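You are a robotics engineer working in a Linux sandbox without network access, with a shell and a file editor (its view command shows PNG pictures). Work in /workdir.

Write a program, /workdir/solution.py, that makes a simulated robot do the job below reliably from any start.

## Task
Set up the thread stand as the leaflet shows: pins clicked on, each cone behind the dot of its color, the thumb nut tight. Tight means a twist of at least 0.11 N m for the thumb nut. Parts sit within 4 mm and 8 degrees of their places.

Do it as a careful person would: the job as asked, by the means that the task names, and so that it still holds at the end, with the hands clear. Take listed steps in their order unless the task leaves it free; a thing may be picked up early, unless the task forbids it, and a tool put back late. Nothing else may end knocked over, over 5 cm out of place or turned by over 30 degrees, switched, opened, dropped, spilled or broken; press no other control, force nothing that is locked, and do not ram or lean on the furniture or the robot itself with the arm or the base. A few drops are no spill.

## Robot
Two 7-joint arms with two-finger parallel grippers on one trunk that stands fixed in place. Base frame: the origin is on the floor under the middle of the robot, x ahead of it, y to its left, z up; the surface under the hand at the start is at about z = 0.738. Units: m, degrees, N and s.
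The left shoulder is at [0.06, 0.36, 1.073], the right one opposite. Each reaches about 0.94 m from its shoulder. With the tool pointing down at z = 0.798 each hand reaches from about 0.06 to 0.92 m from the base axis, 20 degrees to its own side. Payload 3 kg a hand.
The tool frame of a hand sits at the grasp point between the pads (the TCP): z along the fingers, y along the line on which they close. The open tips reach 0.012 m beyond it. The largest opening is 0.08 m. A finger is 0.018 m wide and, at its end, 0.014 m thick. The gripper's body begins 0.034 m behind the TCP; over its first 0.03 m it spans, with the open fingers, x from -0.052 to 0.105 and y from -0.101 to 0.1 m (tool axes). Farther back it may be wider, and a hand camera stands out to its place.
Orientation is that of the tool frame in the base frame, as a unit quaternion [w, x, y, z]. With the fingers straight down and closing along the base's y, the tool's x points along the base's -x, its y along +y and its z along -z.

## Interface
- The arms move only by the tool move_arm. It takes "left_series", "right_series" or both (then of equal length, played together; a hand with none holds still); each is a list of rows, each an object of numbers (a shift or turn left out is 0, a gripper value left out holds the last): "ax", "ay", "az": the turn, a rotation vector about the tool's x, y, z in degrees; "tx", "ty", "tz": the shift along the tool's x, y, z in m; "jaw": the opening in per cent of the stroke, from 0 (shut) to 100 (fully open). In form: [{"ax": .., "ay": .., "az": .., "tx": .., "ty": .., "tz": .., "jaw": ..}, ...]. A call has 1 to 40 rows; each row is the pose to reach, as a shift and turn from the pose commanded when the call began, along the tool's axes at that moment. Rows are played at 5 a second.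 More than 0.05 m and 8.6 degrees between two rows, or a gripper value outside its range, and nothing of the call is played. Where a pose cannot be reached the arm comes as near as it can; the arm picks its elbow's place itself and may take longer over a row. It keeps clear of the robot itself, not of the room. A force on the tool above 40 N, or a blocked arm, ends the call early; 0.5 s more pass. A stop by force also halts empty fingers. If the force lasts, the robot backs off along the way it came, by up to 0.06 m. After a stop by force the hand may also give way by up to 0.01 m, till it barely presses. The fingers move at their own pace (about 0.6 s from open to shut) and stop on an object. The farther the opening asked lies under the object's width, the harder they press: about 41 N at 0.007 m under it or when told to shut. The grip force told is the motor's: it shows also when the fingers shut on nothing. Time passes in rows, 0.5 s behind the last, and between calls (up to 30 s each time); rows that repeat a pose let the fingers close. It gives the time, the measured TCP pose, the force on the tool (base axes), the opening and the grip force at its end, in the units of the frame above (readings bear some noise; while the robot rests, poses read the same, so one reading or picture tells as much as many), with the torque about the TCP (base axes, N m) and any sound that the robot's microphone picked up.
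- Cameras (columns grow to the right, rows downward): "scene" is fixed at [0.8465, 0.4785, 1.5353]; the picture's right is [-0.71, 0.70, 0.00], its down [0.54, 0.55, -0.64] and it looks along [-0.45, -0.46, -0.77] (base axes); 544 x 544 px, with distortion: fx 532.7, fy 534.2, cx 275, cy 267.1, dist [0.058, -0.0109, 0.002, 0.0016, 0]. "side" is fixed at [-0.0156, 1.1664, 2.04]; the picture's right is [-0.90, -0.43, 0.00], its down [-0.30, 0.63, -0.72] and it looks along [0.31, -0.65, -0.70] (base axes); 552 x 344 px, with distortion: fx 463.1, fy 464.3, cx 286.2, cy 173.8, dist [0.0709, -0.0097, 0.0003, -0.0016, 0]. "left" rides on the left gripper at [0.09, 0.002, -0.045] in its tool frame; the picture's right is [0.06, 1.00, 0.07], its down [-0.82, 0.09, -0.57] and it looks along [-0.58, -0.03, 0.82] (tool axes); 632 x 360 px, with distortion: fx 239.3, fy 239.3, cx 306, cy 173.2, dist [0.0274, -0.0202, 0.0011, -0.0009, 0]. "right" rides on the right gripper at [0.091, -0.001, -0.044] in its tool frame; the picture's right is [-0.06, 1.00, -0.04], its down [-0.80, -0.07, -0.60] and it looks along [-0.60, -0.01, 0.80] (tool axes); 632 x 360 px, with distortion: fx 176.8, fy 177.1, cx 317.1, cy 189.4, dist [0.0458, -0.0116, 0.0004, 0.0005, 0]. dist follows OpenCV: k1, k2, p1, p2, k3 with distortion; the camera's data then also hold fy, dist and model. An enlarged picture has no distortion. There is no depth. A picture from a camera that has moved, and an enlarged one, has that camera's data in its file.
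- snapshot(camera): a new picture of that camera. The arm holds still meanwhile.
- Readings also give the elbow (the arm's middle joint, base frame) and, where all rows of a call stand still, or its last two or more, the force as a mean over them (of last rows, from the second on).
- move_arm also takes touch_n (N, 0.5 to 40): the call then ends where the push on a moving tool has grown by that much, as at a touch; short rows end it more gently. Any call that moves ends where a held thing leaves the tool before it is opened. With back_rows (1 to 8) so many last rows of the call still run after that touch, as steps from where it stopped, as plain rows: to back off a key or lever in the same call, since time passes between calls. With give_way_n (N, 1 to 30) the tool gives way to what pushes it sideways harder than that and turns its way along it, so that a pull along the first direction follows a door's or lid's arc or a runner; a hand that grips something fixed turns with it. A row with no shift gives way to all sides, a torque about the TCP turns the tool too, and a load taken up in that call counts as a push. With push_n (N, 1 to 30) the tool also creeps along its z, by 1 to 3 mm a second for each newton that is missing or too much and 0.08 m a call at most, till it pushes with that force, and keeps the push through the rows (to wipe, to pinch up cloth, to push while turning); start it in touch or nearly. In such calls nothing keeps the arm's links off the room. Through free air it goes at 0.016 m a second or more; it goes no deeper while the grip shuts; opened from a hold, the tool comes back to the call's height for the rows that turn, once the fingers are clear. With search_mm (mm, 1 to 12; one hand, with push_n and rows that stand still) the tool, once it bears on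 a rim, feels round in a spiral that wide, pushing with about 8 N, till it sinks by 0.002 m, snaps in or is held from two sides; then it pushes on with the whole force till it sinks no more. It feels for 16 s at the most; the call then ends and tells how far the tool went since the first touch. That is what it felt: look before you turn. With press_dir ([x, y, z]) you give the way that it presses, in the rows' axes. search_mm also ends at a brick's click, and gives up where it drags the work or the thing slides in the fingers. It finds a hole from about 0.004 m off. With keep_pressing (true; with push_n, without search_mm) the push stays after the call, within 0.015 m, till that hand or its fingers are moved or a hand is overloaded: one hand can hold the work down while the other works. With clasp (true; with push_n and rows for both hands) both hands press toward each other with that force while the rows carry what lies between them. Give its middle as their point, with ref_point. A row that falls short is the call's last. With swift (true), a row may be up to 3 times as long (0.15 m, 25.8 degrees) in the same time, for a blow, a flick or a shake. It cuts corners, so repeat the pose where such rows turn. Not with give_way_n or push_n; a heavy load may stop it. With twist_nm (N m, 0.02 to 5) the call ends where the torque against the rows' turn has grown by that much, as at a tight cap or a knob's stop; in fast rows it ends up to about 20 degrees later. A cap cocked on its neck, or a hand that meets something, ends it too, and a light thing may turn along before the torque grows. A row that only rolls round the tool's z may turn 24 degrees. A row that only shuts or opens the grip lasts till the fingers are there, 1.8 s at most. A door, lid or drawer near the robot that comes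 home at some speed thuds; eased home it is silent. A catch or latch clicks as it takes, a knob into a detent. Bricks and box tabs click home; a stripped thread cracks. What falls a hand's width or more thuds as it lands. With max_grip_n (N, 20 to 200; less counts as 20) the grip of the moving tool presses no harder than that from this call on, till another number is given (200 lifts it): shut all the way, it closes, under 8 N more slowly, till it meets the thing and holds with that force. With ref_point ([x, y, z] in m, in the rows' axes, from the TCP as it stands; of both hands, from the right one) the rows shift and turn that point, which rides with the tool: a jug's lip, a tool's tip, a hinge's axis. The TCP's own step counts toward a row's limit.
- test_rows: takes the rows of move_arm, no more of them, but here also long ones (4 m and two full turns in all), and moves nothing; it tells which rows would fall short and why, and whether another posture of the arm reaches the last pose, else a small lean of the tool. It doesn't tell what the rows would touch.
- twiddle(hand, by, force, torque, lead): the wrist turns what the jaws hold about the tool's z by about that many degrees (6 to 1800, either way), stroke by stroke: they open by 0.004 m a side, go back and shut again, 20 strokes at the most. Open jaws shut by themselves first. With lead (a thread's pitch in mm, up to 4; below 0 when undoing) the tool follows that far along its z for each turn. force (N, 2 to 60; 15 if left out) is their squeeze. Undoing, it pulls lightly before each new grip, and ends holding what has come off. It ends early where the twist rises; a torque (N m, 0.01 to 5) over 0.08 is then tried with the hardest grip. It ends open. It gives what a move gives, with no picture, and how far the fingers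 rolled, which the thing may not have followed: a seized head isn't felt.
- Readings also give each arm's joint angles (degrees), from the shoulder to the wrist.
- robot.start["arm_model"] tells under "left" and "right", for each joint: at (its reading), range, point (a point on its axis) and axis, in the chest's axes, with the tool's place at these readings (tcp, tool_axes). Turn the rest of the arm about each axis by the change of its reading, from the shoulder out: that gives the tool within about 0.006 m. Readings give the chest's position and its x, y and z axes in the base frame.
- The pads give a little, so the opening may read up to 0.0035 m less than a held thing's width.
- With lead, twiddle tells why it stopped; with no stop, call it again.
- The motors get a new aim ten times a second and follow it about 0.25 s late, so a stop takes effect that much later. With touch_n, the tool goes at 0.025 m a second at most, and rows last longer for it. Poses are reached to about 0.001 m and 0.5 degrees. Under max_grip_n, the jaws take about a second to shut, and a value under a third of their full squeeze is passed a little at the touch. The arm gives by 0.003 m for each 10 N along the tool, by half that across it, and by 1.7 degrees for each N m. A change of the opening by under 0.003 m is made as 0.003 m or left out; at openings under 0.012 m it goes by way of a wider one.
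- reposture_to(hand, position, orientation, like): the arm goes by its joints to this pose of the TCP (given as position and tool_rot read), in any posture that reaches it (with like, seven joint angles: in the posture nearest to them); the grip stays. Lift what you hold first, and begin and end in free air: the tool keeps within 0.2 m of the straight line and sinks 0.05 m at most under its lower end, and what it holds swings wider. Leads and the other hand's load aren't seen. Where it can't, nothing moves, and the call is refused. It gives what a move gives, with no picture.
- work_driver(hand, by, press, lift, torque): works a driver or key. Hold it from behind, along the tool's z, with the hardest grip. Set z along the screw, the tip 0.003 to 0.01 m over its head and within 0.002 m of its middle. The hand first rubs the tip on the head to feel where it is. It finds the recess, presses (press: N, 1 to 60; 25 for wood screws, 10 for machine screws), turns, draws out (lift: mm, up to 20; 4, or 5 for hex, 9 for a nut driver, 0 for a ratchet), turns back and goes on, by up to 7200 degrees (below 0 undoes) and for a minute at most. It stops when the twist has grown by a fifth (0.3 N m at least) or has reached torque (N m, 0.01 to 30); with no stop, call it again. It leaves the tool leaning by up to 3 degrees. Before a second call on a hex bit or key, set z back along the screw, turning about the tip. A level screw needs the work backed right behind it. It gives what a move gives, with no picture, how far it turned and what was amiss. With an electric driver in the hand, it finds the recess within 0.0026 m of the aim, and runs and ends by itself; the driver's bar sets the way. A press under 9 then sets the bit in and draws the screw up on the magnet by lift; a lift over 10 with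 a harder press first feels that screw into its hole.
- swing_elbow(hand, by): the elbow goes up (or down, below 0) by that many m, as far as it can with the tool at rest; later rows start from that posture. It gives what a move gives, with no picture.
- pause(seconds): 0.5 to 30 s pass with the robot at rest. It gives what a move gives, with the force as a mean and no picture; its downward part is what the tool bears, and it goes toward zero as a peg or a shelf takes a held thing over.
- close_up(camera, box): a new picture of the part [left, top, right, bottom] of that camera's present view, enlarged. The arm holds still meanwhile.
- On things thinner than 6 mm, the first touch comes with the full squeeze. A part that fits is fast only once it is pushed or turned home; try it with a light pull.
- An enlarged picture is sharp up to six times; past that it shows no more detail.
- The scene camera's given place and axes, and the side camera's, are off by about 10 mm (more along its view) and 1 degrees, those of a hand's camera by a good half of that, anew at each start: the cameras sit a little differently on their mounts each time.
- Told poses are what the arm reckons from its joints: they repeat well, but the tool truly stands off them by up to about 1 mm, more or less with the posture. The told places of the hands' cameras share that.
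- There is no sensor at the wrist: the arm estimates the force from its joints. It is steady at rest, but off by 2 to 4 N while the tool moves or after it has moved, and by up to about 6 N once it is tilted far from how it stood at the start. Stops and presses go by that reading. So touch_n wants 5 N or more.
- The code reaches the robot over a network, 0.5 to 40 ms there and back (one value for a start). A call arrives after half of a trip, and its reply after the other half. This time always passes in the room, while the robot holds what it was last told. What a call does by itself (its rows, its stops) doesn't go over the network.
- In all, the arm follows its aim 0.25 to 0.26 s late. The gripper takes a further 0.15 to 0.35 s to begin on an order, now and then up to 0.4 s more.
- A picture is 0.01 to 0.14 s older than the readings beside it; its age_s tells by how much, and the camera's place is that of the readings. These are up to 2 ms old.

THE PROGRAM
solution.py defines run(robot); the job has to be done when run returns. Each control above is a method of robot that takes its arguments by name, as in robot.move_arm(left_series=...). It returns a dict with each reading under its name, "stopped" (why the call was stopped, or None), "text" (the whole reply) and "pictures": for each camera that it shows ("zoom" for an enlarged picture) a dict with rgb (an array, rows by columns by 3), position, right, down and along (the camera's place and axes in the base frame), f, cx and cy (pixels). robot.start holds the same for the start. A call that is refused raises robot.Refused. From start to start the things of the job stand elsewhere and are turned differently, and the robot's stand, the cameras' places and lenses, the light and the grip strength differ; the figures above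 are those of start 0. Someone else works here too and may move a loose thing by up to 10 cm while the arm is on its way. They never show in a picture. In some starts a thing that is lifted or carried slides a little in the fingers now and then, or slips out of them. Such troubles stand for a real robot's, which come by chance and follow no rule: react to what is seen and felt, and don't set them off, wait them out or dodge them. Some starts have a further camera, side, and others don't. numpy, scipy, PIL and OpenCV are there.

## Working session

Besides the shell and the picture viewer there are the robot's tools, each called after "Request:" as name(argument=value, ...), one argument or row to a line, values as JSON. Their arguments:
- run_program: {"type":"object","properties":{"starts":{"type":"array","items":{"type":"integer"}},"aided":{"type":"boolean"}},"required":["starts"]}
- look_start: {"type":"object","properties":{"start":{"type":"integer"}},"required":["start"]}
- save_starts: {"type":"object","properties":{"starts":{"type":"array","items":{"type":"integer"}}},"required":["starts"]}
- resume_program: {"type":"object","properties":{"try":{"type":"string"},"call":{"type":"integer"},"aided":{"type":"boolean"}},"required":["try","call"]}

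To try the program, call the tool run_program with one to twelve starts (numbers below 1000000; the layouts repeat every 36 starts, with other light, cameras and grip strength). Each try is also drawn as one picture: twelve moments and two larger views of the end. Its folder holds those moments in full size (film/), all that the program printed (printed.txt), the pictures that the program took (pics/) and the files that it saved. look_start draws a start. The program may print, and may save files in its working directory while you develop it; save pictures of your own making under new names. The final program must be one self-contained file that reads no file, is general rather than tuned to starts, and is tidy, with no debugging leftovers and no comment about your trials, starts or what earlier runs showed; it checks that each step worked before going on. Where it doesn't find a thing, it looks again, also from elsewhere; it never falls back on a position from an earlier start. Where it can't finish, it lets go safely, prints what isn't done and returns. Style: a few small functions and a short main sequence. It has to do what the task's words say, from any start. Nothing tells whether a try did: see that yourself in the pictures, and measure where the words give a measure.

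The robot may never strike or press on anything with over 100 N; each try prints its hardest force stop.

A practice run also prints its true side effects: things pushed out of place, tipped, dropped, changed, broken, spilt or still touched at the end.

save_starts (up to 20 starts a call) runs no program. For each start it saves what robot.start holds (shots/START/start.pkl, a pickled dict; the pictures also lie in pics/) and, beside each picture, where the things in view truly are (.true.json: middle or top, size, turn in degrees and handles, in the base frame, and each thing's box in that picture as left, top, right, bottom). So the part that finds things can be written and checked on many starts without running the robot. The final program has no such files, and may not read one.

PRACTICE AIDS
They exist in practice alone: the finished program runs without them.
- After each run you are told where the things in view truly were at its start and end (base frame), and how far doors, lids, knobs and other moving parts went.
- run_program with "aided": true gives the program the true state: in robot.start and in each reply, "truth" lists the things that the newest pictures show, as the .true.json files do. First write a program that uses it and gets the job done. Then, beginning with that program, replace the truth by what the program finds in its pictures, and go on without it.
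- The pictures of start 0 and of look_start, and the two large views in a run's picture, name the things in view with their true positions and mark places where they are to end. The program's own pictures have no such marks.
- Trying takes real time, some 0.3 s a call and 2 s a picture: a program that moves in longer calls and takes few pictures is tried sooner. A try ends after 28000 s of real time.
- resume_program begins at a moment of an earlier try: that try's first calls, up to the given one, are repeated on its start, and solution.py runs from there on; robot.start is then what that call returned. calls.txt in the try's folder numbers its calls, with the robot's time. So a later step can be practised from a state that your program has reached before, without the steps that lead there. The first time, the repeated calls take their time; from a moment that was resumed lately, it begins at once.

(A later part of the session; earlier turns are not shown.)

View /workdir/pics/m1.png

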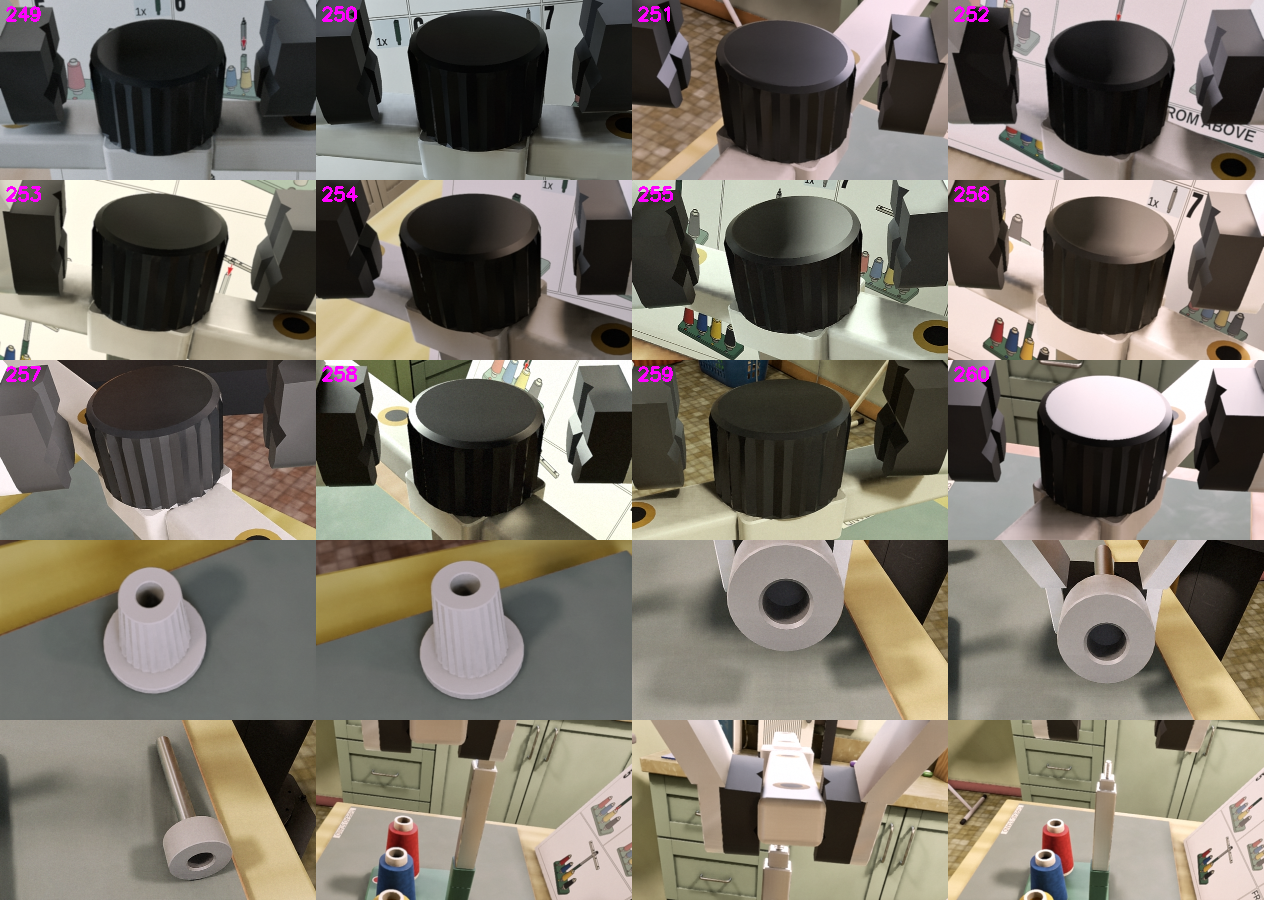

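```bash
cd /workdir && cmp solution.py final_029.py && echo same && wc solution.py && sed -n 1,420p solution.py
```

```text
same
 1323  8056 62370 solution.py
"""Sets up the thread stand: pins, holders, cones, masts, guide bar and thumb nut.

Every part is found by fitting the edges of its shape to pictures of the hand cameras.
Lengths are in mm, angles in degrees; a pose is a 4 x 4 matrix in the robot's base frame.
"""
from collections import namedtuple
from contextlib import suppress
from functools import cache
from itertools import islice, product, takewhile

import cv2
import numpy as np
from numpy.linalg import inv, norm
from scipy.optimize import least_squares, linear_sum_assignment
from scipy.spatial import ConvexHull, KDTree
from scipy.spatial.distance import cdist
from scipy.spatial.transform import Rotation

X, Y, Z = np.eye(3)


class Trouble(Exception):
    """A step did not work."""


# ---------------------------------------------------------------- poses

def pose(shift=(0, 0, 0), turn=(0, 0, 0)):
    """The pose, or row of poses, with that shift and rotation vector."""
    shift, turn = np.broadcast_arrays(shift, turn)
    T = np.zeros(shift.shape[:-1] + (4, 4))
    T[..., :3, :3] = Rotation.from_rotvec(np.array(turn, float), degrees=True).as_matrix()
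    T[..., :3, 3], T[..., 3, 3] = shift, 1
    return T


def frame(axes, metres):
    """The pose with these axes and this origin, as the robot tells them."""
    return pose(1000 * np.array(metres), rotvec(np.transpose(axes)))


def rotvec(T):
    return Rotation.from_matrix(T[..., :3, :3]).as_rotvec(degrees=True)


def apply(T, points):
    return points @ T[:3, :3].T + T[:3, 3]


def raised(T, height):
    return pose(height * Z) @ T


def unit(vectors):
    return vectors / np.maximum(norm(vectors, axis=-1, keepdims=True), 1e-9)


def wrap(angle, period=360):
    return (angle + period / 2) % period - period / 2


def swing(a, b):
    """The rotation vector that takes direction a to direction b."""
    axis = np.cross(a, b)
    return unit(axis) * np.degrees(np.arctan2(norm(axis), a @ b))


DOWN = pose(turn=180 * Y)


# ---------------------------------------------------------------- shapes

def solid(z0, z1, r0, r1=None, core=(0, 0), at=(0, 0), rims=(1, 1)):
    """An upright frustum whose section is a rectangle of half sides `core`, grown by r."""
    return [*at, *core, z0, z1, r0, r0 if r1 is None else r1, *rims]


def box(z0, z1, half_x, half_y, r=1, **more):
    return solid(z0, z1, r, core=(half_x - r, half_y - r), **more)


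def line(z, r, **more):
    """A closed line on a level face: a printed ring or the mouth of a hole."""
    return solid(z, z, r, rims=(1, 0), **more)


def gap(shape, points):
    """The signed distance of points from a shape, which is an array of solids."""
    x, y, a, b, z0, z1, r0, r1 = shape[shape[:, 5] > shape[:, 4], :8].T
    dx, dy, z = abs(points[..., :1] - x) - a, abs(points[..., 1:2] - y) - b, points[..., 2:]

    def corner(u, v):
        return np.where((u > 0) & (v > 0), np.sqrt(u * u + v * v), np.maximum(u, v))

    side = corner(dx, dy) - r0 - (r1 - r0) * np.clip((z - z0) / (z1 - z0), 0, 1)
    return corner(side, np.maximum(z0 - z, z - z1)).min(-1)


def rings(shape, count=96):
    """The lower and upper rim of each solid, as polygons."""
    angles = (np.arange(count) + .5) * 2 * np.pi / count
    out, s = np.c_[np.cos(angles), np.sin(angles)], shape[:, None, None]
    level = s[..., :2] + np.sign(out) * s[..., 2:4] + out * shape[:, 6:8, None, None]
    return np.concatenate([level, shape[:, 4:6, None, None].repeat(count, 2)], -1)


def outline(shape, eye, count):
    """Evenly spread points and tangents on the rims and silhouettes, as seen from eye."""
    here = rings(shape)
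    ahead, low, high, rims = np.roll(here, -1, 2), here[:, 0], here[:, 1], shape[:, 8:] > 0
    facing = (np.cross(ahead[:, 0] - low, high - low) * (eye - low)).sum(-1) > 0
    sides = facing != np.roll(facing, 1, 1)
    starts = np.r_[here[rims].reshape(-1, 3), low[sides]]
    ends = np.r_[ahead[rims].reshape(-1, 3), high[sides]]
    run = np.cumsum(norm(ends - starts, axis=1))
    marks = (np.arange(count) + .5) * run[-1] / count
    k = np.searchsorted(run, marks)
    tangents = unit(ends - starts)[k]
    return ends[k] - tangents * (run[k] - marks)[:, None], tangents


def skin(shape, step):
    """Points on the surface, about a step apart."""
    corners = rings(shape).reshape(-1, 3)
    spans = [slice(a - 1, b + step, step) for a, b in zip(corners.min(0), corners.max(0))]
    points = np.mgrid[spans].reshape(3, -1).T
    points = points[abs(gap(shape, points) - step / 2) <= step / 2]
    away = gap(shape, points)[:, None]
    return points - away * unit(gap(shape, points[:, None] + .01 * np.eye(3)) - away)


class Kind:
    """A sort of thing. Its z axis points up where it is mounted.

    turns: in how many ways round it fits; rests: the tilts at which it may lie;
    grips: (x, z, width, cost) of the places to hold it by.
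    """

    def __init__(self, name, solids, turns=24, rests=(0,), grips=()):
        self.name, self.shape = name, np.array(solids, float)
        self.turns, self.rests, self.grips = turns, rests, grips
        self.corners = rings(self.shape, 16).reshape(-1, 3)
        self.middle = (self.corners.min(0) + self.corners.max(0)) / 2
        self.radius = norm(self.corners - self.middle, axis=1).max()
        self.skin = skin(self.shape, 5 + self.radius / 25)


def resting(kind, tilt):
    """The pose of a thing that lies at that tilt on the plane z = 0, its middle over the origin."""
    T = pose(turn=tilt * Y) @ pose(-kind.middle)
    return raised(T, -apply(T, kind.corners)[:, 2].min())


class Thing:
    """A thing, its pose (None while unknown) and the seat that it is mounted on, if any."""

    def __init__(self, kind, T=None):
        self.kind, self.T = kind, T
        self.colour = self.seat = None
        self.support, self.cleared = 0, False

    @property
    def middle(self):
        return apply(self.T, self.kind.middle)

    @property
    def corners(self):
        return apply(self.T, self.kind.corners)


STUDS = [(x, -18) for x in (-99, -33, 33, 99)]
DOTS = [(x, -50) for x, _ in STUDS]
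SOCKET = (0, 44)
PLATE = 18      # the height of the base's top over the mat

BASE = Kind('base', [
    box(-16, -3, 137, 62, 14), solid(-3, 0, 14, 11, core=(123, 48), rims=(0, 1)),
    box(0, 22, 13, 13, 3, at=SOCKET), line(22, 1, core=(6.5, 6.5), at=SOCKET),
    *[line(0, r, at=dot) for dot in DOTS for r in (5.9, 7.5)],
    *[solid(0, 6.9, 5, at=stud) for stud in STUDS],
    *[solid(6.9, 8, 5, 3.9, at=stud, rims=(0, 1)) for stud in STUDS]], turns=1)
PIN = Kind('pin', [solid(0, 13, 13), solid(13, 78.5, 4), solid(78.5, 80, 4, 2.5, rims=(0, 1))],
           rests=(0, 97), grips=[(0, 62, 8, 0), (0, 70, 8, .5), (0, 50, 8, 1), (0, 30, 8, 1.5), (0, 6, 26, 9)])
HOLDER = Kind('holder', [solid(0, 3.5, 18.8), solid(3.5, 38, 13.3, 10.2), line(38, 4.5)],
              rests=(0, 15, 104), grips=[(0, 32, 22, 0), (0, 40, 21, 9), (0, 18, 24, 9)])
CONE = Kind('cone', [solid(0, 2, 23, rims=(1, 0)), solid(2, 68, 24.2, 17.5), solid(68, 77, 10.8),
                     line(77, 7.6)], rests=(0, 96), grips=[(0, 60, 38, 0), (0, 35, 43, 9)])
LOWER = Kind('lower mast', [box(0, 20, 6, 6), box(20, 110, 10, 10, 2), line(110, 1, core=(6.5, 6.5))],
             turns=4, rests=(0, 90),
             grips=[(0, 92, 20, 0), (0, 104, 20, 6), (0, 65, 20, 3), (0, 35, 20, 6), (0, 8, 12, 9)])
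UPPER = Kind('upper mast', [box(0, 20, 6, 6), box(20, 104, 8.5, 8.5, 1.5), box(104, 112, 6, 6),
                            solid(112, 125, 3)],
             turns=4, rests=(0, 90), grips=[(0, 96, 17, 0), (0, 65, 17, 3), (0, 35, 17, 6), (0, 8, 12, 9)])
BAR = Kind('guide bar', [
    *[box(1, 8.3, 52.5, 8, 1.5, at=(x, 0)) for x in (-62.5, 62.5)],
    box(0, 9.5, 12, 12, 2), line(9.5, .5, core=(6.5, 6.5)),
    *[line(8.3, r, at=(x, 0)) for x, _ in STUDS for r in (3, 5)]],
    turns=2, grips=[(0, 5, 24, 0)] + [(side * x, 5, 16, cost) for x, cost in ((50, .7), (68, 1.7), (86, 2.7), (104, 9))
                                      for side in (-1, 1)])
NUT = Kind('thumb nut', [solid(0, 15.5, 13.8), solid(15.5, 16.5, 13.8, 12.8, rims=(0, 1))],
           grips=[(0, 15, 27, 0), (0, 21, 27, 9)])
BLOCK = Kind('block', [box(-1, 19, 18, 18, 1.5)], turns=4)
LEAFLET = Kind('leaflet', [box(0, 302, 1.5, 213)], turns=1, rests=(30,))
MASTS = LOWER, UPPER


@cache
def hand(opening):
    """The gripper with its camera and wrist, in the tool frame."""
    fingers = [box(z0, z1, half_x, half_y, at=(0, side * (opening / 2 + out))) for side in (-1, 1)
               for z0, z1, half_x, half_y, out in ((-8, 12, 9, 7, 7), (-14, -2, 10, 7, 14), (-34, -14, 11, 9, 18))]
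    return np.array(fingers + [
        solid(-93, -34, 16, 12, core=(10, 91)), box(-88, -42, 18, 23, at=(-37, 0)),
        box(-89, -47, 21, 19, at=(90, 0)), box(-100, -65, 30, 10, at=(50, 0)),
        solid(-260, -90, 50), box(-148, -107, 30, 30, 15, at=(0, 65))])


# ---------------------------------------------------------------- seeing

class View:
    """An enlarged picture, the pose of its camera, and the hand that stands before it."""

    def __init__(self, picture, camera, own_hand):
        self.rgb = cv2.GaussianBlur(picture['rgb'], (0, 0), .7)
        self.lens = np.array([[picture['f'], 0, picture['cx']], [0, picture['f'], picture['cy']], Z])
        self.camera, self.own_hand = camera, own_hand

    def pixels(self, points):
        seen = apply(self.lens @ inv(self.camera)[:3], points)
        return (seen[..., :2] / np.maximum(seen[..., 2:], 1)).astype('f4')

    def shades(self, points):
        """The logarithm of the colour at a grid of points."""
        rgb = cv2.remap(self.rgb, self.pixels(points), None, cv2.INTER_LINEAR, borderMode=cv2.BORDER_REPLICATE)
        return np.log(rgb + np.float32(40))

    def shows(self, points, bodies):
        """Which points lie in the picture, hidden by none of the (pose, shape) bodies."""
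        pixels = self.pixels(points)
        inside = ((pixels > 3) & (pixels < np.array(self.rgb.shape[1::-1]) - 4)).all(1)
        inside[inside] = in_sight(points[inside], self.camera[:3, 3], [self.own_hand, *bodies])
        return inside


def in_sight(points, eye, bodies):
    """Which points have a free line to the eye."""
    free = np.ones(len(points), bool)
    shares = np.r_[np.geomspace(.002, .1, 12), np.arange(.13, .9, .03)]
    rays = points[:, None] + (eye - points)[:, None] * shares[:, None]
    for T, shape in bodies:
        local, corners = apply(inv(T), rays), rings(shape, 16).reshape(-1, 3)
        near = ((local > corners.min(0)) & (local < corners.max(0))).all(-1)
        free[np.nonzero(near)[0][gap(shape, local[near]) < -.1]] = False
    return free


def edges(view, thing, bodies, reach):
    """The thing's visible outline: points, normals, and offsets and strengths of edges beside them."""
    eye = view.camera[:3, 3]
    points, tangents = outline(thing.kind.shape, apply(inv(thing.T), eye), int(100 + 3 * thing.kind.radius))
    points, tangents = apply(thing.T, points), tangents @ thing.T[:3, :3].T
    seen = view.shows(points, [(thing.T, thing.kind.shape), *bodies])
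    if not seen.any():
        return None
    points, rays = points[seen], unit(eye - points[seen])
    normals = unit(np.cross(tangents[seen], rays))
    step = max(np.median((points - eye) @ view.camera[:3, 2]) / view.lens[0, 0], reach / 25)
    count = int(reach / step) + 4
    offsets = step * np.arange(-count, count + 1)
    grid = points[:, None] + normals[:, None] * offsets[:, None]
    a, b, c = (view.shades(grid + k * step * np.cross(normals, rays)[:, None]) for k in (-1.5, 0, 1.5))
    mean = (a + b + c) / 3
    across, along = norm(mean[:, 2:] - mean[:, :-2], axis=2), norm(c - a, axis=2)[:, 2:-2]
    before, peak, after = across[:, :-2], across[:, 1:-1], across[:, 2:]
    strength = (peak > before) * (peak >= after) * (along < .7 * peak) * peak ** 2 / (peak ** 2 + .07 ** 2)
    place = offsets[2:-2] + step * np.clip((after - before) / np.maximum(2 * peak - before - after, 1e-6), -1, 1) / 2
    best = np.argsort(-strength, 1)[:, :5]
    return points, normals, np.take_along_axis(place, best, 1), np.take_along_axis(strength, best, 1)


def settle(slopes, offsets, strength, starts, home, spread, blurs):
    """From each start, slides the outline onto the edges; gives the best motion and its support."""
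    motions, stiffness = starts, len(slopes) / 200 / spread ** 2
    for blur in blurs:
        pull = strength * np.exp(-.5 * ((offsets - (motions @ slopes.T)[..., None]) / blur) ** 2)
        aims, weights = offsets[np.arange(len(slopes)), pull.argmax(2)], pull.max(2)
        weighted = slopes.T * weights[:, None]
        motions = np.linalg.solve(weighted @ slopes + np.diag(stiffness),
                                  weighted @ aims[..., None] + (stiffness * home)[:, None])[..., 0]
    best = (weights.mean(1) - .003 * (((motions - home) / spread) ** 2).sum(1)).argmax()
    return motions[best], weights[best].sum() / max(len(slopes), 60)


def fit(thing, views, bodies, spread, blur=.5, about=None):
    """Moves the thing to where the views show it; gives the share of its outline that was found.

    spread: how far it may be off, as shifts and turns in the frame `about` (level, if left out).
    """
    about = pose(thing.middle) if about is None else about
    spread, moved, dice = np.array(spread, float), np.zeros(6), np.random.default_rng(0)
    for share, tries in ((1, 12), (.4, 6), (.1, 1)):
        reach = 3 * blur + 2.5 * share * spread[:3].max()
        found = [e for e in (edges(view, thing, bodies, reach) for view in views) if e]
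        if not found:
            thing.support = 0
            break
        points, normals, offsets, strength = map(np.concatenate, zip(*found))
        normals = normals @ about[:3, :3]
        slopes = np.c_[normals, np.radians(np.cross(apply(inv(about), points), normals))]
        starts = np.r_[np.zeros((1, 6)), dice.normal(size=(tries - 1, 6)) * spread * share]
        blurs = np.geomspace(reach / 3, blur, 8)
        motion, thing.support = settle(slopes, offsets, strength, starts, -moved, spread, blurs)
        thing.T = about @ pose(motion[:3], motion[3:]) @ inv(about) @ thing.T
        moved += motion
    return thing.support


class Relief:
    """The edges in several views, laid on level planes, to search the table for a shape."""

    def __init__(self, views, area, cell):
        self.cell, self.size = cell, (1120 // cell, 720 // cell)
        self.grid = area @ np.diag([self.cell, self.cell, 1, 1]) @ pose([-self.size[0] / 2, -self.size[1] / 2, 0])
        self.maps = [(self.edge_map(view), apply(inv(self.grid), view.camera[:3, 3])) for view in views]
        self.layers = {}

    def edge_map(self, view):
        """For each cell of the table: the edge's doubled direction, and whether the view shows it."""
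        fine = self.grid @ np.diag([.5, .5, 1, 1]) @ pose([-.5, -.5, 0])
        warp = inv((view.lens @ (inv(view.camera) @ fine)[:3])[:, [0, 1, 3]]), (2 * self.size[0], 2 * self.size[1])
        shades = cv2.warpPerspective(np.log(view.rgb + np.float32(40)), *warp)
        shown = cv2.erode(cv2.warpPerspective(np.ones(view.rgb.shape[:2], 'u1'), *warp), np.ones((7, 7)))
        slope = ((cv2.Scharr(shades, -1, 1, 0) + 1j * cv2.Scharr(shades, -1, 0, 1)) ** 2).sum(2) * shown
        slope /= cv2.GaussianBlur(abs(slope), (0, 0), 2) + .6
        field = cv2.GaussianBlur(np.dstack([slope.real, slope.imag, shown]), (0, 0), .8)
        return cv2.resize(field, self.size, interpolation=cv2.INTER_AREA).astype('f2')

    def layer(self, height):
        """The mean of the views' edges, if all that they show were at this height."""
        if height not in self.layers:
            total = 0
            for field, eye in self.maps:
                share = height / eye[2]
                total += cv2.warpAffine(field.astype('f4'), np.c_[np.eye(2) * (1 - share), eye[:2] * share], self.size)
            self.layers[height] = np.pad((total[..., 0] + 1j * total[..., 1]) / (total[..., 2] + 1), 80)
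        return self.layers[height]

    def scores(self, points, tangents):
        """How well the outline fits at each cell; its edges must show in every direction."""
        phases = (tangents[:, 1] + 1j * tangents[:, 0]) ** 2
        groups = np.round(np.angle(phases / phases[0]) / np.pi).astype(int) % 2
        sums = np.zeros((2, *self.size[::-1]), 'c8')
        for point, phase, group in zip(points, phases, groups):
            x, y = 80 + np.round(point[:2] / self.cell).astype(int)
            sums[group] += self.layer(4 * round(point[2] / 4))[y:y + self.size[1], x:x + self.size[0]] * complex(phase)
        return np.sqrt(sums.real.clip(0).prod(0)) / len(points)

    def candidates(self, kind, tilt, height, count):
        """The likeliest poses of a shape that rests at that tilt, that high over the table."""
        rest = raised(resting(kind, tilt), height)
        shape = np.r_[kind.shape, BLOCK.shape] if kind in MASTS and not tilt else kind.shape
        eye = apply(inv(rest), 600 * Z)
        points, tangents = outline(shape, eye, 130)
        tangents = tangents @ rest[:3, :3].T
        seen = in_sight(points, eye, [(np.eye(4), shape)]) & (abs(tangents[:, 2]) < .9)
        points, tangents = apply(rest, points[seen]), tangents[seen]
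        step = 30 if kind.turns > 4 and tilt < 30 else 75 * self.cell / kind.radius
        yaws = np.arange(0, 360 / (1 if tilt else kind.turns), step)
        best, which = np.zeros((2, *self.size[::-1]))
        for yaw in yaws:
            turned = pose(turn=yaw * Z)
            score = self.scores(apply(turned, points), apply(turned, tangents))
            which[score > best], best = yaw, np.maximum(best, score)
        ys, xs = np.nonzero((best == cv2.dilate(best, np.ones((9, 9)))) & (best > 0))
        top = np.argsort(-best[ys, xs])[:count]
        return [pose(apply(self.grid, np.array([x, y, 0])), which[y, x] * Z + swing(X, unit(self.grid[:3, 0]))) @ rest
                for x, y in zip(xs[top], ys[top])]


# ---------------------------------------------------------------- the arms

ELBOW, WRIST = 3, 4
STRETCHED = 29      # the elbow's angle when the arm is straight


def camera_pose(picture):
    return frame([picture[axis] for axis in ('right', 'down', 'along')], picture['position'])


def between(poses, step):
    """The poses after the first, filled up to steps that are short enough for a row."""
    path = []
    for a, b in zip(poses, poses[1:]):
        change = inv(a) @ b
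        count = int(max(norm(change[:3, 3]) / step, norm(rotvec(change)) / 7.5)) + 1
        shares = np.arange(1, count + 1)[:, None] / count
        path += list(a @ pose(shares * change[:3, 3], shares * rotvec(change)))
    return path


class Arm:
    """One arm: its readings, its reach, its moves and its camera."""

    def __init__(self, robot, side):
        start, model = robot.start, robot.start['arm_model'][side]
        self.robot, self.side, lens = robot, side, start['pictures'][side]
        self.focal, self.centre = lens['f'], np.r_[lens['cx'], lens['cy']]
        self.size = np.array(lens['rgb'].shape[1::-1])
        self.rest, self.limits = np.array(model['at']), np.transpose(model['range'])
        self.axes, self.pivots = np.array(model['axis']), 1000 * np.array(model['point'])
        self.chest = frame(start['chest axes'], start['chest position'])
        self.tcp = frame(model['tool_axes'], model['tcp'])
        self.shoulder = apply(self.chest, self.pivots[0])
        self.home = pose(self.shoulder + [340, 0, 220]) @ DOWN
        self.load, self.grip, self.snaps = None, None, 0
        self.read(start)
        self.mount = self.told_mount = inv(self.T) @ camera_pose(lens)

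    def read(self, reply):
        w, *xyz = reply[self.side + '_tool_rot']
```

```bash
cd /workdir && sed -n 420,880p solution.py
```

```text
        w, *xyz = reply[self.side + '_tool_rot']
        self.T = frame(Rotation.from_quat([*xyz, w]).as_matrix().T, reply[self.side + '_position'])
        self.joints = np.array(reply[self.side + '_joint angles'])
        self.force = np.array(reply[self.side + '_contact_force'])
        self.opening = 1000 * reply[self.side + '_opening']
        self.snaps += 'snap' in reply['text']
        if self.load:
            self.load.T = self.T @ inv(self.grip)
        return reply

    def chain(self, joints):
        """For rows of joint angles: the tool's poses, the joints' axes and their pivots."""
        T, axes, pivots = np.tile(self.chest, (len(joints), 1, 1)), [], []
        for axis, pivot, turn in zip(self.axes, self.pivots, (joints - self.rest).T):
            T = T @ pose(pivot, turn[:, None] * axis)
            axes.append(T[:, :3, :3] @ axis)
            pivots.append(T[:, :3, 3])
            T = T @ pose(-pivot)
        return T @ self.tcp, np.stack(axes, 1), np.stack(pivots, 1)

    def solve(self, goals):
        """Joint angles for each pose, and how awkward they are (inf: out of reach)."""
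        goals, (low, high) = np.array(goals), self.limits
        joints, centre = np.tile(self.rest, (len(goals), 1)), (low[6] + high[6]) / 2
        for turn in range(40):
            T, axes, pivots = self.chain(joints)
            miss = np.c_[(goals - T)[:, :3, 3] / 5, rotvec(goals @ inv(T))]
            if abs(miss).max() < .05:
                break
            J = np.concatenate([np.radians(np.cross(axes, T[:, None, :3, 3] - pivots)) / 5, axes], 2)
            J[:, :6] *= turn > 0
            step = (J @ np.linalg.solve(J.swapaxes(1, 2) @ J + .002 * np.eye(6), miss[..., None]))[..., 0]
            joints += step / np.maximum(abs(step[:, :6]).max(1, keepdims=True) / 15, 1)
            joints[:, 6] = centre + wrap(joints[:, 6] - centre)
            joints[:, :6] = np.clip(joints, low + 6, high - 6)[:, :6]
            joints[:, 3] = np.maximum(joints[:, 3], STRETCHED)
        room = np.minimum(np.minimum(joints - low, high - joints).min(1), joints[:, 3] - STRETCHED + 6)
        other_hand = norm(pivots - (self.home[:3, 3] + 80 * Z) * [1, -1, 1], axis=2).min(1)
        fine = (norm(miss, axis=1) < .2) & (room > 5) & (other_hand > 280)
        return joints, np.where(fine, 30 / np.maximum(room, 5), np.inf)

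    def series(self, path):
        """The argument of move_arm that leads along these poses."""
        changes = inv(self.T) @ np.array(path)
        turns = rotvec(changes)
        for before, turn in zip(turns, turns[1:]):
            if norm(turn - before) > 180:
                turn -= 360 * unit(turn)
        rows = np.c_[changes[:, :3, 3] / 1000, turns].tolist()
        return {self.side + '_series': [dict(zip(('tx', 'ty', 'tz', 'ax', 'ay', 'az'), row)) for row in rows]}

    def can_follow(self, poses):
        return 'fall short' not in self.robot.test_rows(**self.series(poses))['text']

    def move(self, *poses, step=35, **options):
        """Goes straight from pose to pose; tells whether nothing stopped it."""
        path = between([self.T, *poses], step) + [poses[-1]] * 2
        for k in range(0, len(path), 23):
            if self.read(self.robot.move_arm(**self.series(path[k:k + 23]), **options))['stopped']:
                return False
        return True

    def take_posture(self, goal):
        x, y, z, w = Rotation.from_matrix(goal[:3, :3]).as_quat().tolist()
        self.read(self.robot.reposture_to(hand=self.side, position=(goal[:3, 3] / 1000).tolist(),
                                          orientation=[w, x, y, z], like=self.solve([goal])[0][0].tolist()))

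    def drift(self, joint):
        """How far the joint stands from its place in the planned posture."""
        now, planned = self.chain(np.r_[[self.joints], self.solve([self.T])[0]])[2][:, joint]
        return now - planned

    def raise_elbow(self):
        drift = self.drift(ELBOW)
        if norm(drift) > 60 and drift[2] < 0:
            self.read(self.robot.swing_elbow(hand=self.side, by=.3))

    def press(self, force):
        down = (-self.T[2, :3]).tolist()
        self.read(self.robot.move_arm(**self.series([self.T] * 5), push_n=force, press_dir=down))

    def twiddle(self, by, torque):
        """Turns a nut; tells whether it took that torque."""
        reply = self.robot.twiddle(hand=self.side, by=by, force=20, torque=torque, lead=by / abs(by))
        return 'rose to the torque' in (self.read(reply)['stopped'] or '')

    def jaws(self, opening):
        self.read(self.robot.move_arm(**{self.side + '_series': [{'jaw': float(opening / .8)}]}))

    def picture(self, aim, half):
        """An enlarged picture; its middle and half height are given as tangents of the view angle."""
        half = self.size * np.clip(self.focal * half / self.size[1], 1 / 12, 1 / 2)
        middle = np.clip(self.focal * np.array(aim) + self.centre, half, self.size - half)
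        reply = self.robot.close_up(camera=self.side, box=np.r_[middle - half, middle + half].tolist())
        self.T = camera_pose(reply['pictures']['zoom']) @ inv(self.told_mount)
        return View(reply['pictures']['zoom'], self.T @ self.mount, (self.T, hand(round(self.opening))[:7]))

    def look(self, points):
        """A picture that takes in these points."""
        seen = apply(inv(self.T @ self.mount), points)
        seen = np.clip(seen[:, :2] / seen[:, 2:].clip(1), -self.centre / self.focal, self.centre / self.focal)
        return self.picture((seen.min(0) + seen.max(0)) / 2, (np.ptp(seen, axis=0) / [3.5, 2]).max() + .05)

    def look_around(self):
        return [self.picture(aim, .315) for aim in product((-.55, .55), (-.31, .31))]


# ---------------------------------------------------------------- the bench

# What goes where on the base: at which height, how much higher it meets its seat, how much higher it is let go.
LEAFLET_STEPS = [(PIN, STUDS, 0, 8, 0), (HOLDER, STUDS, 13, 67, 8), (CONE, STUDS, 17, 63, 1),
                 (LOWER, [SOCKET], 2, 20, 0), (UPPER, [SOCKET], 92, 20, 0),
                 (BAR, [SOCKET], 196.5, 21, 0), (NUT, [SOCKET], 208, 9, 2)]


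class Seat:
    """A place for a part, given in the frame of the thing under it. On a mast, it follows that mast."""

    def __init__(self, kind, under, at=(0, 0, 0), entry=0, drop=0, mast=None):
        self.kind, self.under, self.at, self.entry, self.drop = kind, under, np.array(at), entry, drop
        self.mast, self.colour = mast, None

    @property
    def T(self):
        if self.mast and self.mast.seat and self.mast.T is not None:
            return self.mast.T @ pose(self.at - self.mast.seat.at)
        return self.under.T @ pose(self.at)


class Bench:
    """The arms and all that is known to stand on the table."""

    def __init__(self, robot):
        self.robot, self.arms = robot, [Arm(robot, side) for side in ('left', 'right')]
        self.floor, self.ceiling = 745, 1075
        self.things = [Thing(kind) for kind in (BASE, LEAFLET, BLOCK, BLOCK, *[PIN, HOLDER, CONE] * 4,
                                                LOWER, UPPER, BAR, NUT)]
        self.base = self.things[0]
        (lower,), (upper,) = map(self.all, MASTS)
        self.seats = [Seat(kind, self.base, (*spot, z), entry, drop, {UPPER: lower, BAR: upper, NUT: upper}.get(kind))
                      for kind, spots, z, entry, drop in LEAFLET_STEPS for spot in spots]
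        self.workers, self.failures, self.tight = [], [], False
        self.mat = self.supports = None     # the area where parts may be set down; the rests of the bar in it

    def all(self, kind):
        return [thing for thing in self.things if thing.kind is kind]

    def free_seats(self):
        return [seat for seat in self.seats if all(thing.seat is not seat for thing in self.things)]

    def covered(self):
        """The mounted things that have another one on top of them."""
        mounted = [thing for thing in self.things if thing.seat]
        return [a for a, b in product(mounted, mounted) if unit(b.seat.at - a.seat.at)[2] > .999]

    def carrier(self, thing):
        return next((arm for arm in self.arms if arm.load is thing), None)

    def move_base(self, T):
        for thing in self.known():
            if thing.seat:
                thing.T = T @ inv(self.base.T) @ thing.T
        self.base.T = T

    def known(self, *but):
        return [thing for thing in self.things if thing.T is not None and thing not in but]

    def bodies(self, *but):
        return [(thing.T, thing.kind.shape) for thing in self.known(*but)]

    def cloud(self, *but):
        return obstacles(self.known(*but))


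def obstacles(items):
    """Points on these things or filled seats, and under the bar, where no hand gets from above."""
    return np.concatenate([np.zeros((0, 3))] + [apply(item.T, item.kind.skin) - depth * Z for item in items
                                                for depth in range(0, 170 if item.kind is BAR else 1, 20)])


def clearance(shape, T, cloud):
    """How far a shape at that pose keeps from the points, up to 20 mm."""
    local, corners = apply(inv(T), cloud), rings(shape, 16).reshape(-1, 3)
    near = ((local > corners.min(0) - 20) & (local < corners.max(0) + 20)).all(1)
    return gap(shape, local[near]).min(initial=20)


def crossing(arm, goal):
    """Poses from the tool's to the goal; the wrist turns the way round that its joint allows."""
    lean = swing(arm.T[:3, 2], goal[:3, 2])
    wrist = (arm.solve([goal])[0][0, 6] - arm.joints[6]) * (arm.axes[6] @ arm.tcp[:3, 2])
    roll = wrist + wrap(rotvec(inv(pose(turn=lean) @ arm.T) @ goal)[2] - wrist)
    shift = (goal - arm.T)[:3, 3]
    shares = np.linspace(0, 1, int(max(norm(shift) / 33, np.hypot(norm(lean), roll) / 7.3)) + 2)[:, None]
    return pose(arm.T[:3, 3] + shares * shift, shares * lean) @ pose(turn=rotvec(arm.T)) @ pose(turn=shares * roll * Z)


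def go(arm, *poses):
    if not arm.move(*poses) or norm(arm.T - poses[-1]) > 15:
        raise Trouble(f'the {arm.side} hand was stopped on its way, or lost its load')
    arm.raise_elbow()


def reposture(bench, arm, goal):
    """Takes the arm by its joints, high over the table, into the planned posture above the goal."""
    here, there = (raised(T, max(bench.ceiling + 30 - T[2, 3], 0)) for T in (arm.T, goal))
    arm.move(here)
    try:
        arm.take_posture(there)
    except arm.robot.Refused:
        arm.take_posture(arm.home)
        arm.take_posture(there)


def travel(bench, arm, goal, *then):
    """Brings the hand to the goal over all that is in the way, in a posture that can go on to `then`."""
    for other in bench.arms:
        if other is not arm and goal is not arm.home and norm(other.T - other.home) > 20:
            travel(bench, other, other.home)
    path, cloud = crossing(arm, goal), bench.cloud(arm.load)
    if len(bench.known()) < len(bench.things):
        path[:, 2, 3] = path[:, 2, 3].clip(bench.ceiling)
    parts = [(hand(round(arm.opening)), np.eye(4))] + ([(arm.load.kind.shape, inv(arm.grip))] if arm.load else [])
    while any(clearance(shape, T @ held, cloud) < 10 for T in between(path, 15)[:-1] for shape, held in parts):
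        path[:, 2, 3] = np.maximum(path[:, 2, 3], path[:, 2, 3].min() + 20)
    if arm.can_follow([*path[::3], path[-1], goal, *then]):
        go(arm, *path, goal)
        if not then or norm(arm.drift(WRIST)) < 50:
            return
    reposture(bench, arm, goal)
    go(arm, goal)


def viewpoints(bench, arm, point, count, slant, aside=0):
    """High, unlike poses from which the camera has the point that far aside of its picture's middle."""
    poses = np.array([pose(turn=yaw * Z) @ DOWN @ pose(turn=[roll, pitch, 0]) for yaw, pitch, roll
                      in product(range(0, 360, 30), (-10, 5, 20, 35), (-20, 0, 20))])
    cameras = poses @ arm.mount
    rays = cameras[:, :3, :3] @ unit(Z + aside * X)
    distance = (point[2] - bench.ceiling - cameras[:, 2, 3].clip(30)) / rays[:, 2]
    poses[:, :3, 3] = point - cameras[:, :3, 3] - rays * distance[:, None]
    usable = np.flatnonzero(arm.solve(poses)[1] < 1.5)
    usable = usable[np.argsort(rays[usable, 2])]
    usable = usable[:max(4 * count, (-rays[usable, 2] > np.cos(np.radians(slant))).sum())]
    traits, chosen = np.c_[rays, .4 * poses[:, :3, 0]], list(usable[:1])
    while len(chosen) < min(count, len(usable)):
        chosen.append(usable[norm(traits[usable, None] - traits[chosen], axis=2).min(1).argmax()])
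    return list(poses[chosen])


def tour(bench, arm, poses):
    """Yields at each of the poses that the hand gets to, in an order that spares the wrist."""
    wrists = arm.solve([arm.T, *poses])[0][:, 6]
    for k in np.argsort(wrists[1:] * np.sign(wrists.mean() - wrists[0])):
        try:
            travel(bench, arm, poses[k])
        except arm.robot.Refused:
            continue
        yield


# ---------------------------------------------------------------- finding things

SEEN = .36      # the share of its outline by which a thing counts as seen


def spot_base(arm, near):
    """The base as the camera sees it from where the hand is, and the view; None if it isn't there."""
    relief = Relief([arm.picture((0, 0), .7)], pose(near, 90 * Z), 4)
    for T in relief.candidates(BASE, 0, 2, 5):
        view = arm.look(apply(T, BASE.corners))
        ways = [Thing(BASE, T @ pose(turn=turn * Z)) for turn in (0, 180)]
        for base in ways:
            fit(base, [view], [], (3, 3, 12, .5, .5, 1.5), .8, pose(T[:3, 3], swing(Z, (view.camera - T)[:3, 3])))
            fit(base, [view], [], (1, 1, 2, 1, 1, 1))
        base = max(ways, key=lambda way: way.support)
        if base.support > SEEN:
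            return base, view
    return None


def find_base(bench):
    """Looks down from one place after another until the base shows."""
    for x, out, arm in product((480, 600, 380), (.5, 1.3), bench.arms):
        y = out * arm.shoulder[1]
        for _ in tour(bench, arm, [pose([x, y, bench.ceiling + 100]) @ DOWN @ pose(turn=15 * Y)]):
            if sighting := spot_base(arm, [x + 100, y, bench.floor]):
                bench.move_base(upright(sighting[0].T))
                return
    raise Trouble('the base was not found')


def calibrate(bench, arm):
    """Finds how the camera truly sits on the hand, from views of the base; tells whether they agree."""
    rough, marks = bench.base.T, BASE.skin[::40]
    stations = [T for aside in (-.6, .6) for T in viewpoints(bench, arm, rough[:3, 3], 4, 38, aside)]
    sightings = [s for _ in tour(bench, arm, stations) if (s := spot_base(arm, rough[:3, 3] - PLATE * Z))]
    if len(sightings) < 5:
        return False

    def expected(x, view):
        return inv(view.camera @ pose(x[:3], x[3:6])) @ rough @ pose(x[6:9], x[9:])

    def misses(x):
        return 400 * np.ravel([unit(apply(expected(x, view), marks)) - unit(apply(inv(view.camera) @ base.T, marks))
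                               for base, view in sightings])

    for _ in range(3):
        best = least_squares(misses, np.zeros(12), loss='soft_l1', f_scale=.3)
        for base, view in sightings:
            base.T = view.camera @ expected(best.x, view)
            fit(base, [view], [], (1, 1, 1, .3, .3, .3))
    if best.fun.std() > .6 or np.percentile([base.support for base, _ in sightings], 25) < SEEN:
        return False
    arm.mount = arm.mount @ pose(best.x[:3], best.x[3:6])
    bench.base.T = upright(rough @ pose(best.x[6:9], best.x[9:]))
    bench.floor = bench.base.T[2, 3] - PLATE
    return True


def upright(T, about=(0, 0, 0)):
    """The pose, tipped about a point of its own until its z axis is plumb."""
    return T @ pose(about, swing(Z, T[2, :3])) @ inv(pose(about))


def refit(bench, thing, views, spread=1.5, blur=.7):
    """Fits a loose thing; tells whether it was seen."""
    turn = 60 * spread / thing.kind.radius
    fit(thing, views, bench.bodies(thing), (spread, spread, 1.5, 2, 2, turn), blur)
    if thing.T[2, 2] > .997 and thing.kind is not BAR:
        thing.T = upright(thing.T, thing.kind.middle)
    return thing.support > SEEN


def follow_base(bench, views, depth=1.2):
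    """Fits the base, and moves all that is mounted along; tells whether it was seen."""
    base = Thing(BASE, bench.base.T)
    seen = fit(base, views, bench.bodies(bench.base), (3, 3, depth, .1, .1, depth)) > .75 * SEEN
    if seen:
        bench.move_base(upright(base.T))
    return seen


def colour(views, points, bodies):
    """The middling shade of these points in the views that show them; brightness counts little in it."""
    shade = np.median(np.concatenate([view.shades(points[None])[0, view.shows(points, bodies)] for view in views]), 0)
    return shade - .75 * shade.mean()


def search(bench, views, area, heights):
    """Finds the things whose place is unknown: the best fits that overlap nothing else."""
    missing, guesses = [thing for thing in bench.things if thing.T is None and thing.kind is not BLOCK], []
    fine, coarse = Relief(views, area, 2), Relief(views, area, 4)
    for kind, height in product(dict.fromkeys(thing.kind for thing in missing), heights):
        relief, count = coarse if kind is LEAFLET else fine, 7 + len(bench.all(kind))
        poses = [seat.T for seat in bench.seats if seat.kind is kind and bench.mat]
        for tilt in kind.rests:
            poses += relief.candidates(kind, tilt, height + {BAR: 6, LEAFLET: -3}.get(kind, 0), count)
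        guesses += [guess for T in poses if refit(bench, guess := Thing(kind, T), views, relief.cell)]
    for guess in sorted(guesses, key=lambda guess: -guess.support):
        for thing in missing:
            if thing.T is None and thing.kind is guess.kind and not overlaps(bench, guess):
                thing.T, thing.support = guess.T, guess.support
    for block, (mast,) in zip(bench.all(BLOCK), map(bench.all, MASTS)):
        if block.T is None:
            block.T = mast.T


def overlaps(bench, thing):
    """Whether the thing takes up the room of a known one."""
    if any(seat.kind is thing.kind and is_seated(thing, seat) for seat in bench.free_seats()):
        return any(other.kind is thing.kind and norm(other.middle - thing.middle) < 10 for other in bench.known())
    margins = {other: -1.5 if other is bench.base else 1.5 for other in bench.known(thing, *bench.all(BLOCK))}
    return any((gap(a.kind.shape, apply(inv(a.T) @ b.T, b.kind.skin)) < margin).mean() > .15
               for other, margin in margins.items() for a, b in ((thing, other), (other, thing)))


def review(bench, views):
    """Forgets the place of whatever is no longer seen there."""
    if not follow_base(bench, views):
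        find_base(bench)
        follow_base(bench, views, 4)
    for thing in bench.known(bench.base, *bench.all(BLOCK), *bench.covered(), *[arm.load for arm in bench.arms]):
        if not refit(bench, thing, views):
            thing.T = None


def read_colours(bench, views):
    """Notes the colour of each cone's thread and of the dot before each cone's seat."""
    thread = CONE.skin[abs(CONE.skin[:, 2] - 40) < 20]
    for cone in bench.all(CONE):
        if cone.T is not None and not cone.seat and not bench.carrier(cone):
            cone.colour = colour(views, apply(cone.T, thread), bench.bodies())
    for seat, dot in zip([seat for seat in bench.seats if seat.kind is CONE], DOTS):
        if seat.colour is None:
            points = rings(np.array([line(.2, 2.5, at=dot)]), 8)[0, 0]
            seat.colour = colour(views, apply(bench.base.T, points), bench.bodies())


def survey(bench):
    """Looks over the whole table, from more and more places, until every thing is found."""
    area = raised(bench.base.T, -PLATE) @ pose(turn=Z * 180 * (bench.base.T[0, 1] < 0))
    for count, slant, heights in ((2, 25, [0]), (3, 35, [0, PLATE]), (4, 30, [0, PLATE])):
        views = []
        for point in apply(area, np.array([(260, 0, 0), (0, -40, 0), (0, 200, 0), (-260, 0, 0)])):
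            arm = min(bench.workers, key=lambda arm: norm(arm.shoulder - point))
            for _ in tour(bench, arm, viewpoints(bench, arm, point, count, slant)):
                views += arm.look_around()
        review(bench, views)
        search(bench, views, area, heights)
        read_colours(bench, views)
        if len(bench.known()) == len(bench.things):
            break
    for thing in bench.things:
        if thing.seat and not is_seated(thing, thing.seat):
            thing.seat = None


def get_bearings(bench):
    """Calibrates the cameras of the arms that reach the work, and finds the parts."""
    find_base(bench)
    for arm in sorted(bench.arms, key=lambda arm: norm(arm.shoulder - bench.base.middle)):
        if norm(arm.shoulder - bench.base.middle) < 930 and (calibrate(bench, arm) or calibrate(bench, arm)):
            bench.workers.append(arm)
    if not bench.workers:
        raise Trouble('the base was not seen clearly')
    survey(bench)
    bench.mat = ConvexHull(bench.cloud(*bench.all(LEAFLET))[:, :2])
    bench.supports = obstacles(thing for thing in bench.known() if thing.kind is BAR)


# ---------------------------------------------------------------- choosing a grip

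Plan = namedtuple('Plan', 'cost thing arm grip opening seat spin', defaults=(None, None))
LEANS = (0, 15, -15, 30, -30, 45, -45, -52, 55, -60, 72, -72, 85, -85,
         97, -97, 110, -110, 125, -125, 135, -135, 150, -150)       # of the fingers against a thing's axis
HOVER = 55


def cheapest(plans):
    return min(filter(None, plans), key=lambda plan: plan.cost, default=None)


def first(plans):
    return next(filter(None, plans), None)


def lowest(shape, poses):
    return (poses[:, 2, :3] @ rings(shape, 16).reshape(-1, 3).T).min(1) + poses[:, 2, 3]


def spins(kind):
    return pose(turn=np.arange(0, 360, 360 / kind.turns)[:, None] * Z)


def effort(bench, arm, poses, opening, cloud, lift):
    """How awkward it is to bring the open hand down to each pose from that far above (inf: impossible)."""
    shape, free, cost = hand(opening), np.zeros(len(poses)), np.full(len(poses), np.inf)
    for k in np.flatnonzero((lowest(shape, poses) > bench.floor - 4) & (lowest(shape[6:], poses) > bench.floor + 3)):
        free[k] = clearance(shape, poses[k], cloud)
    able = np.flatnonzero(free > 1.5)
```

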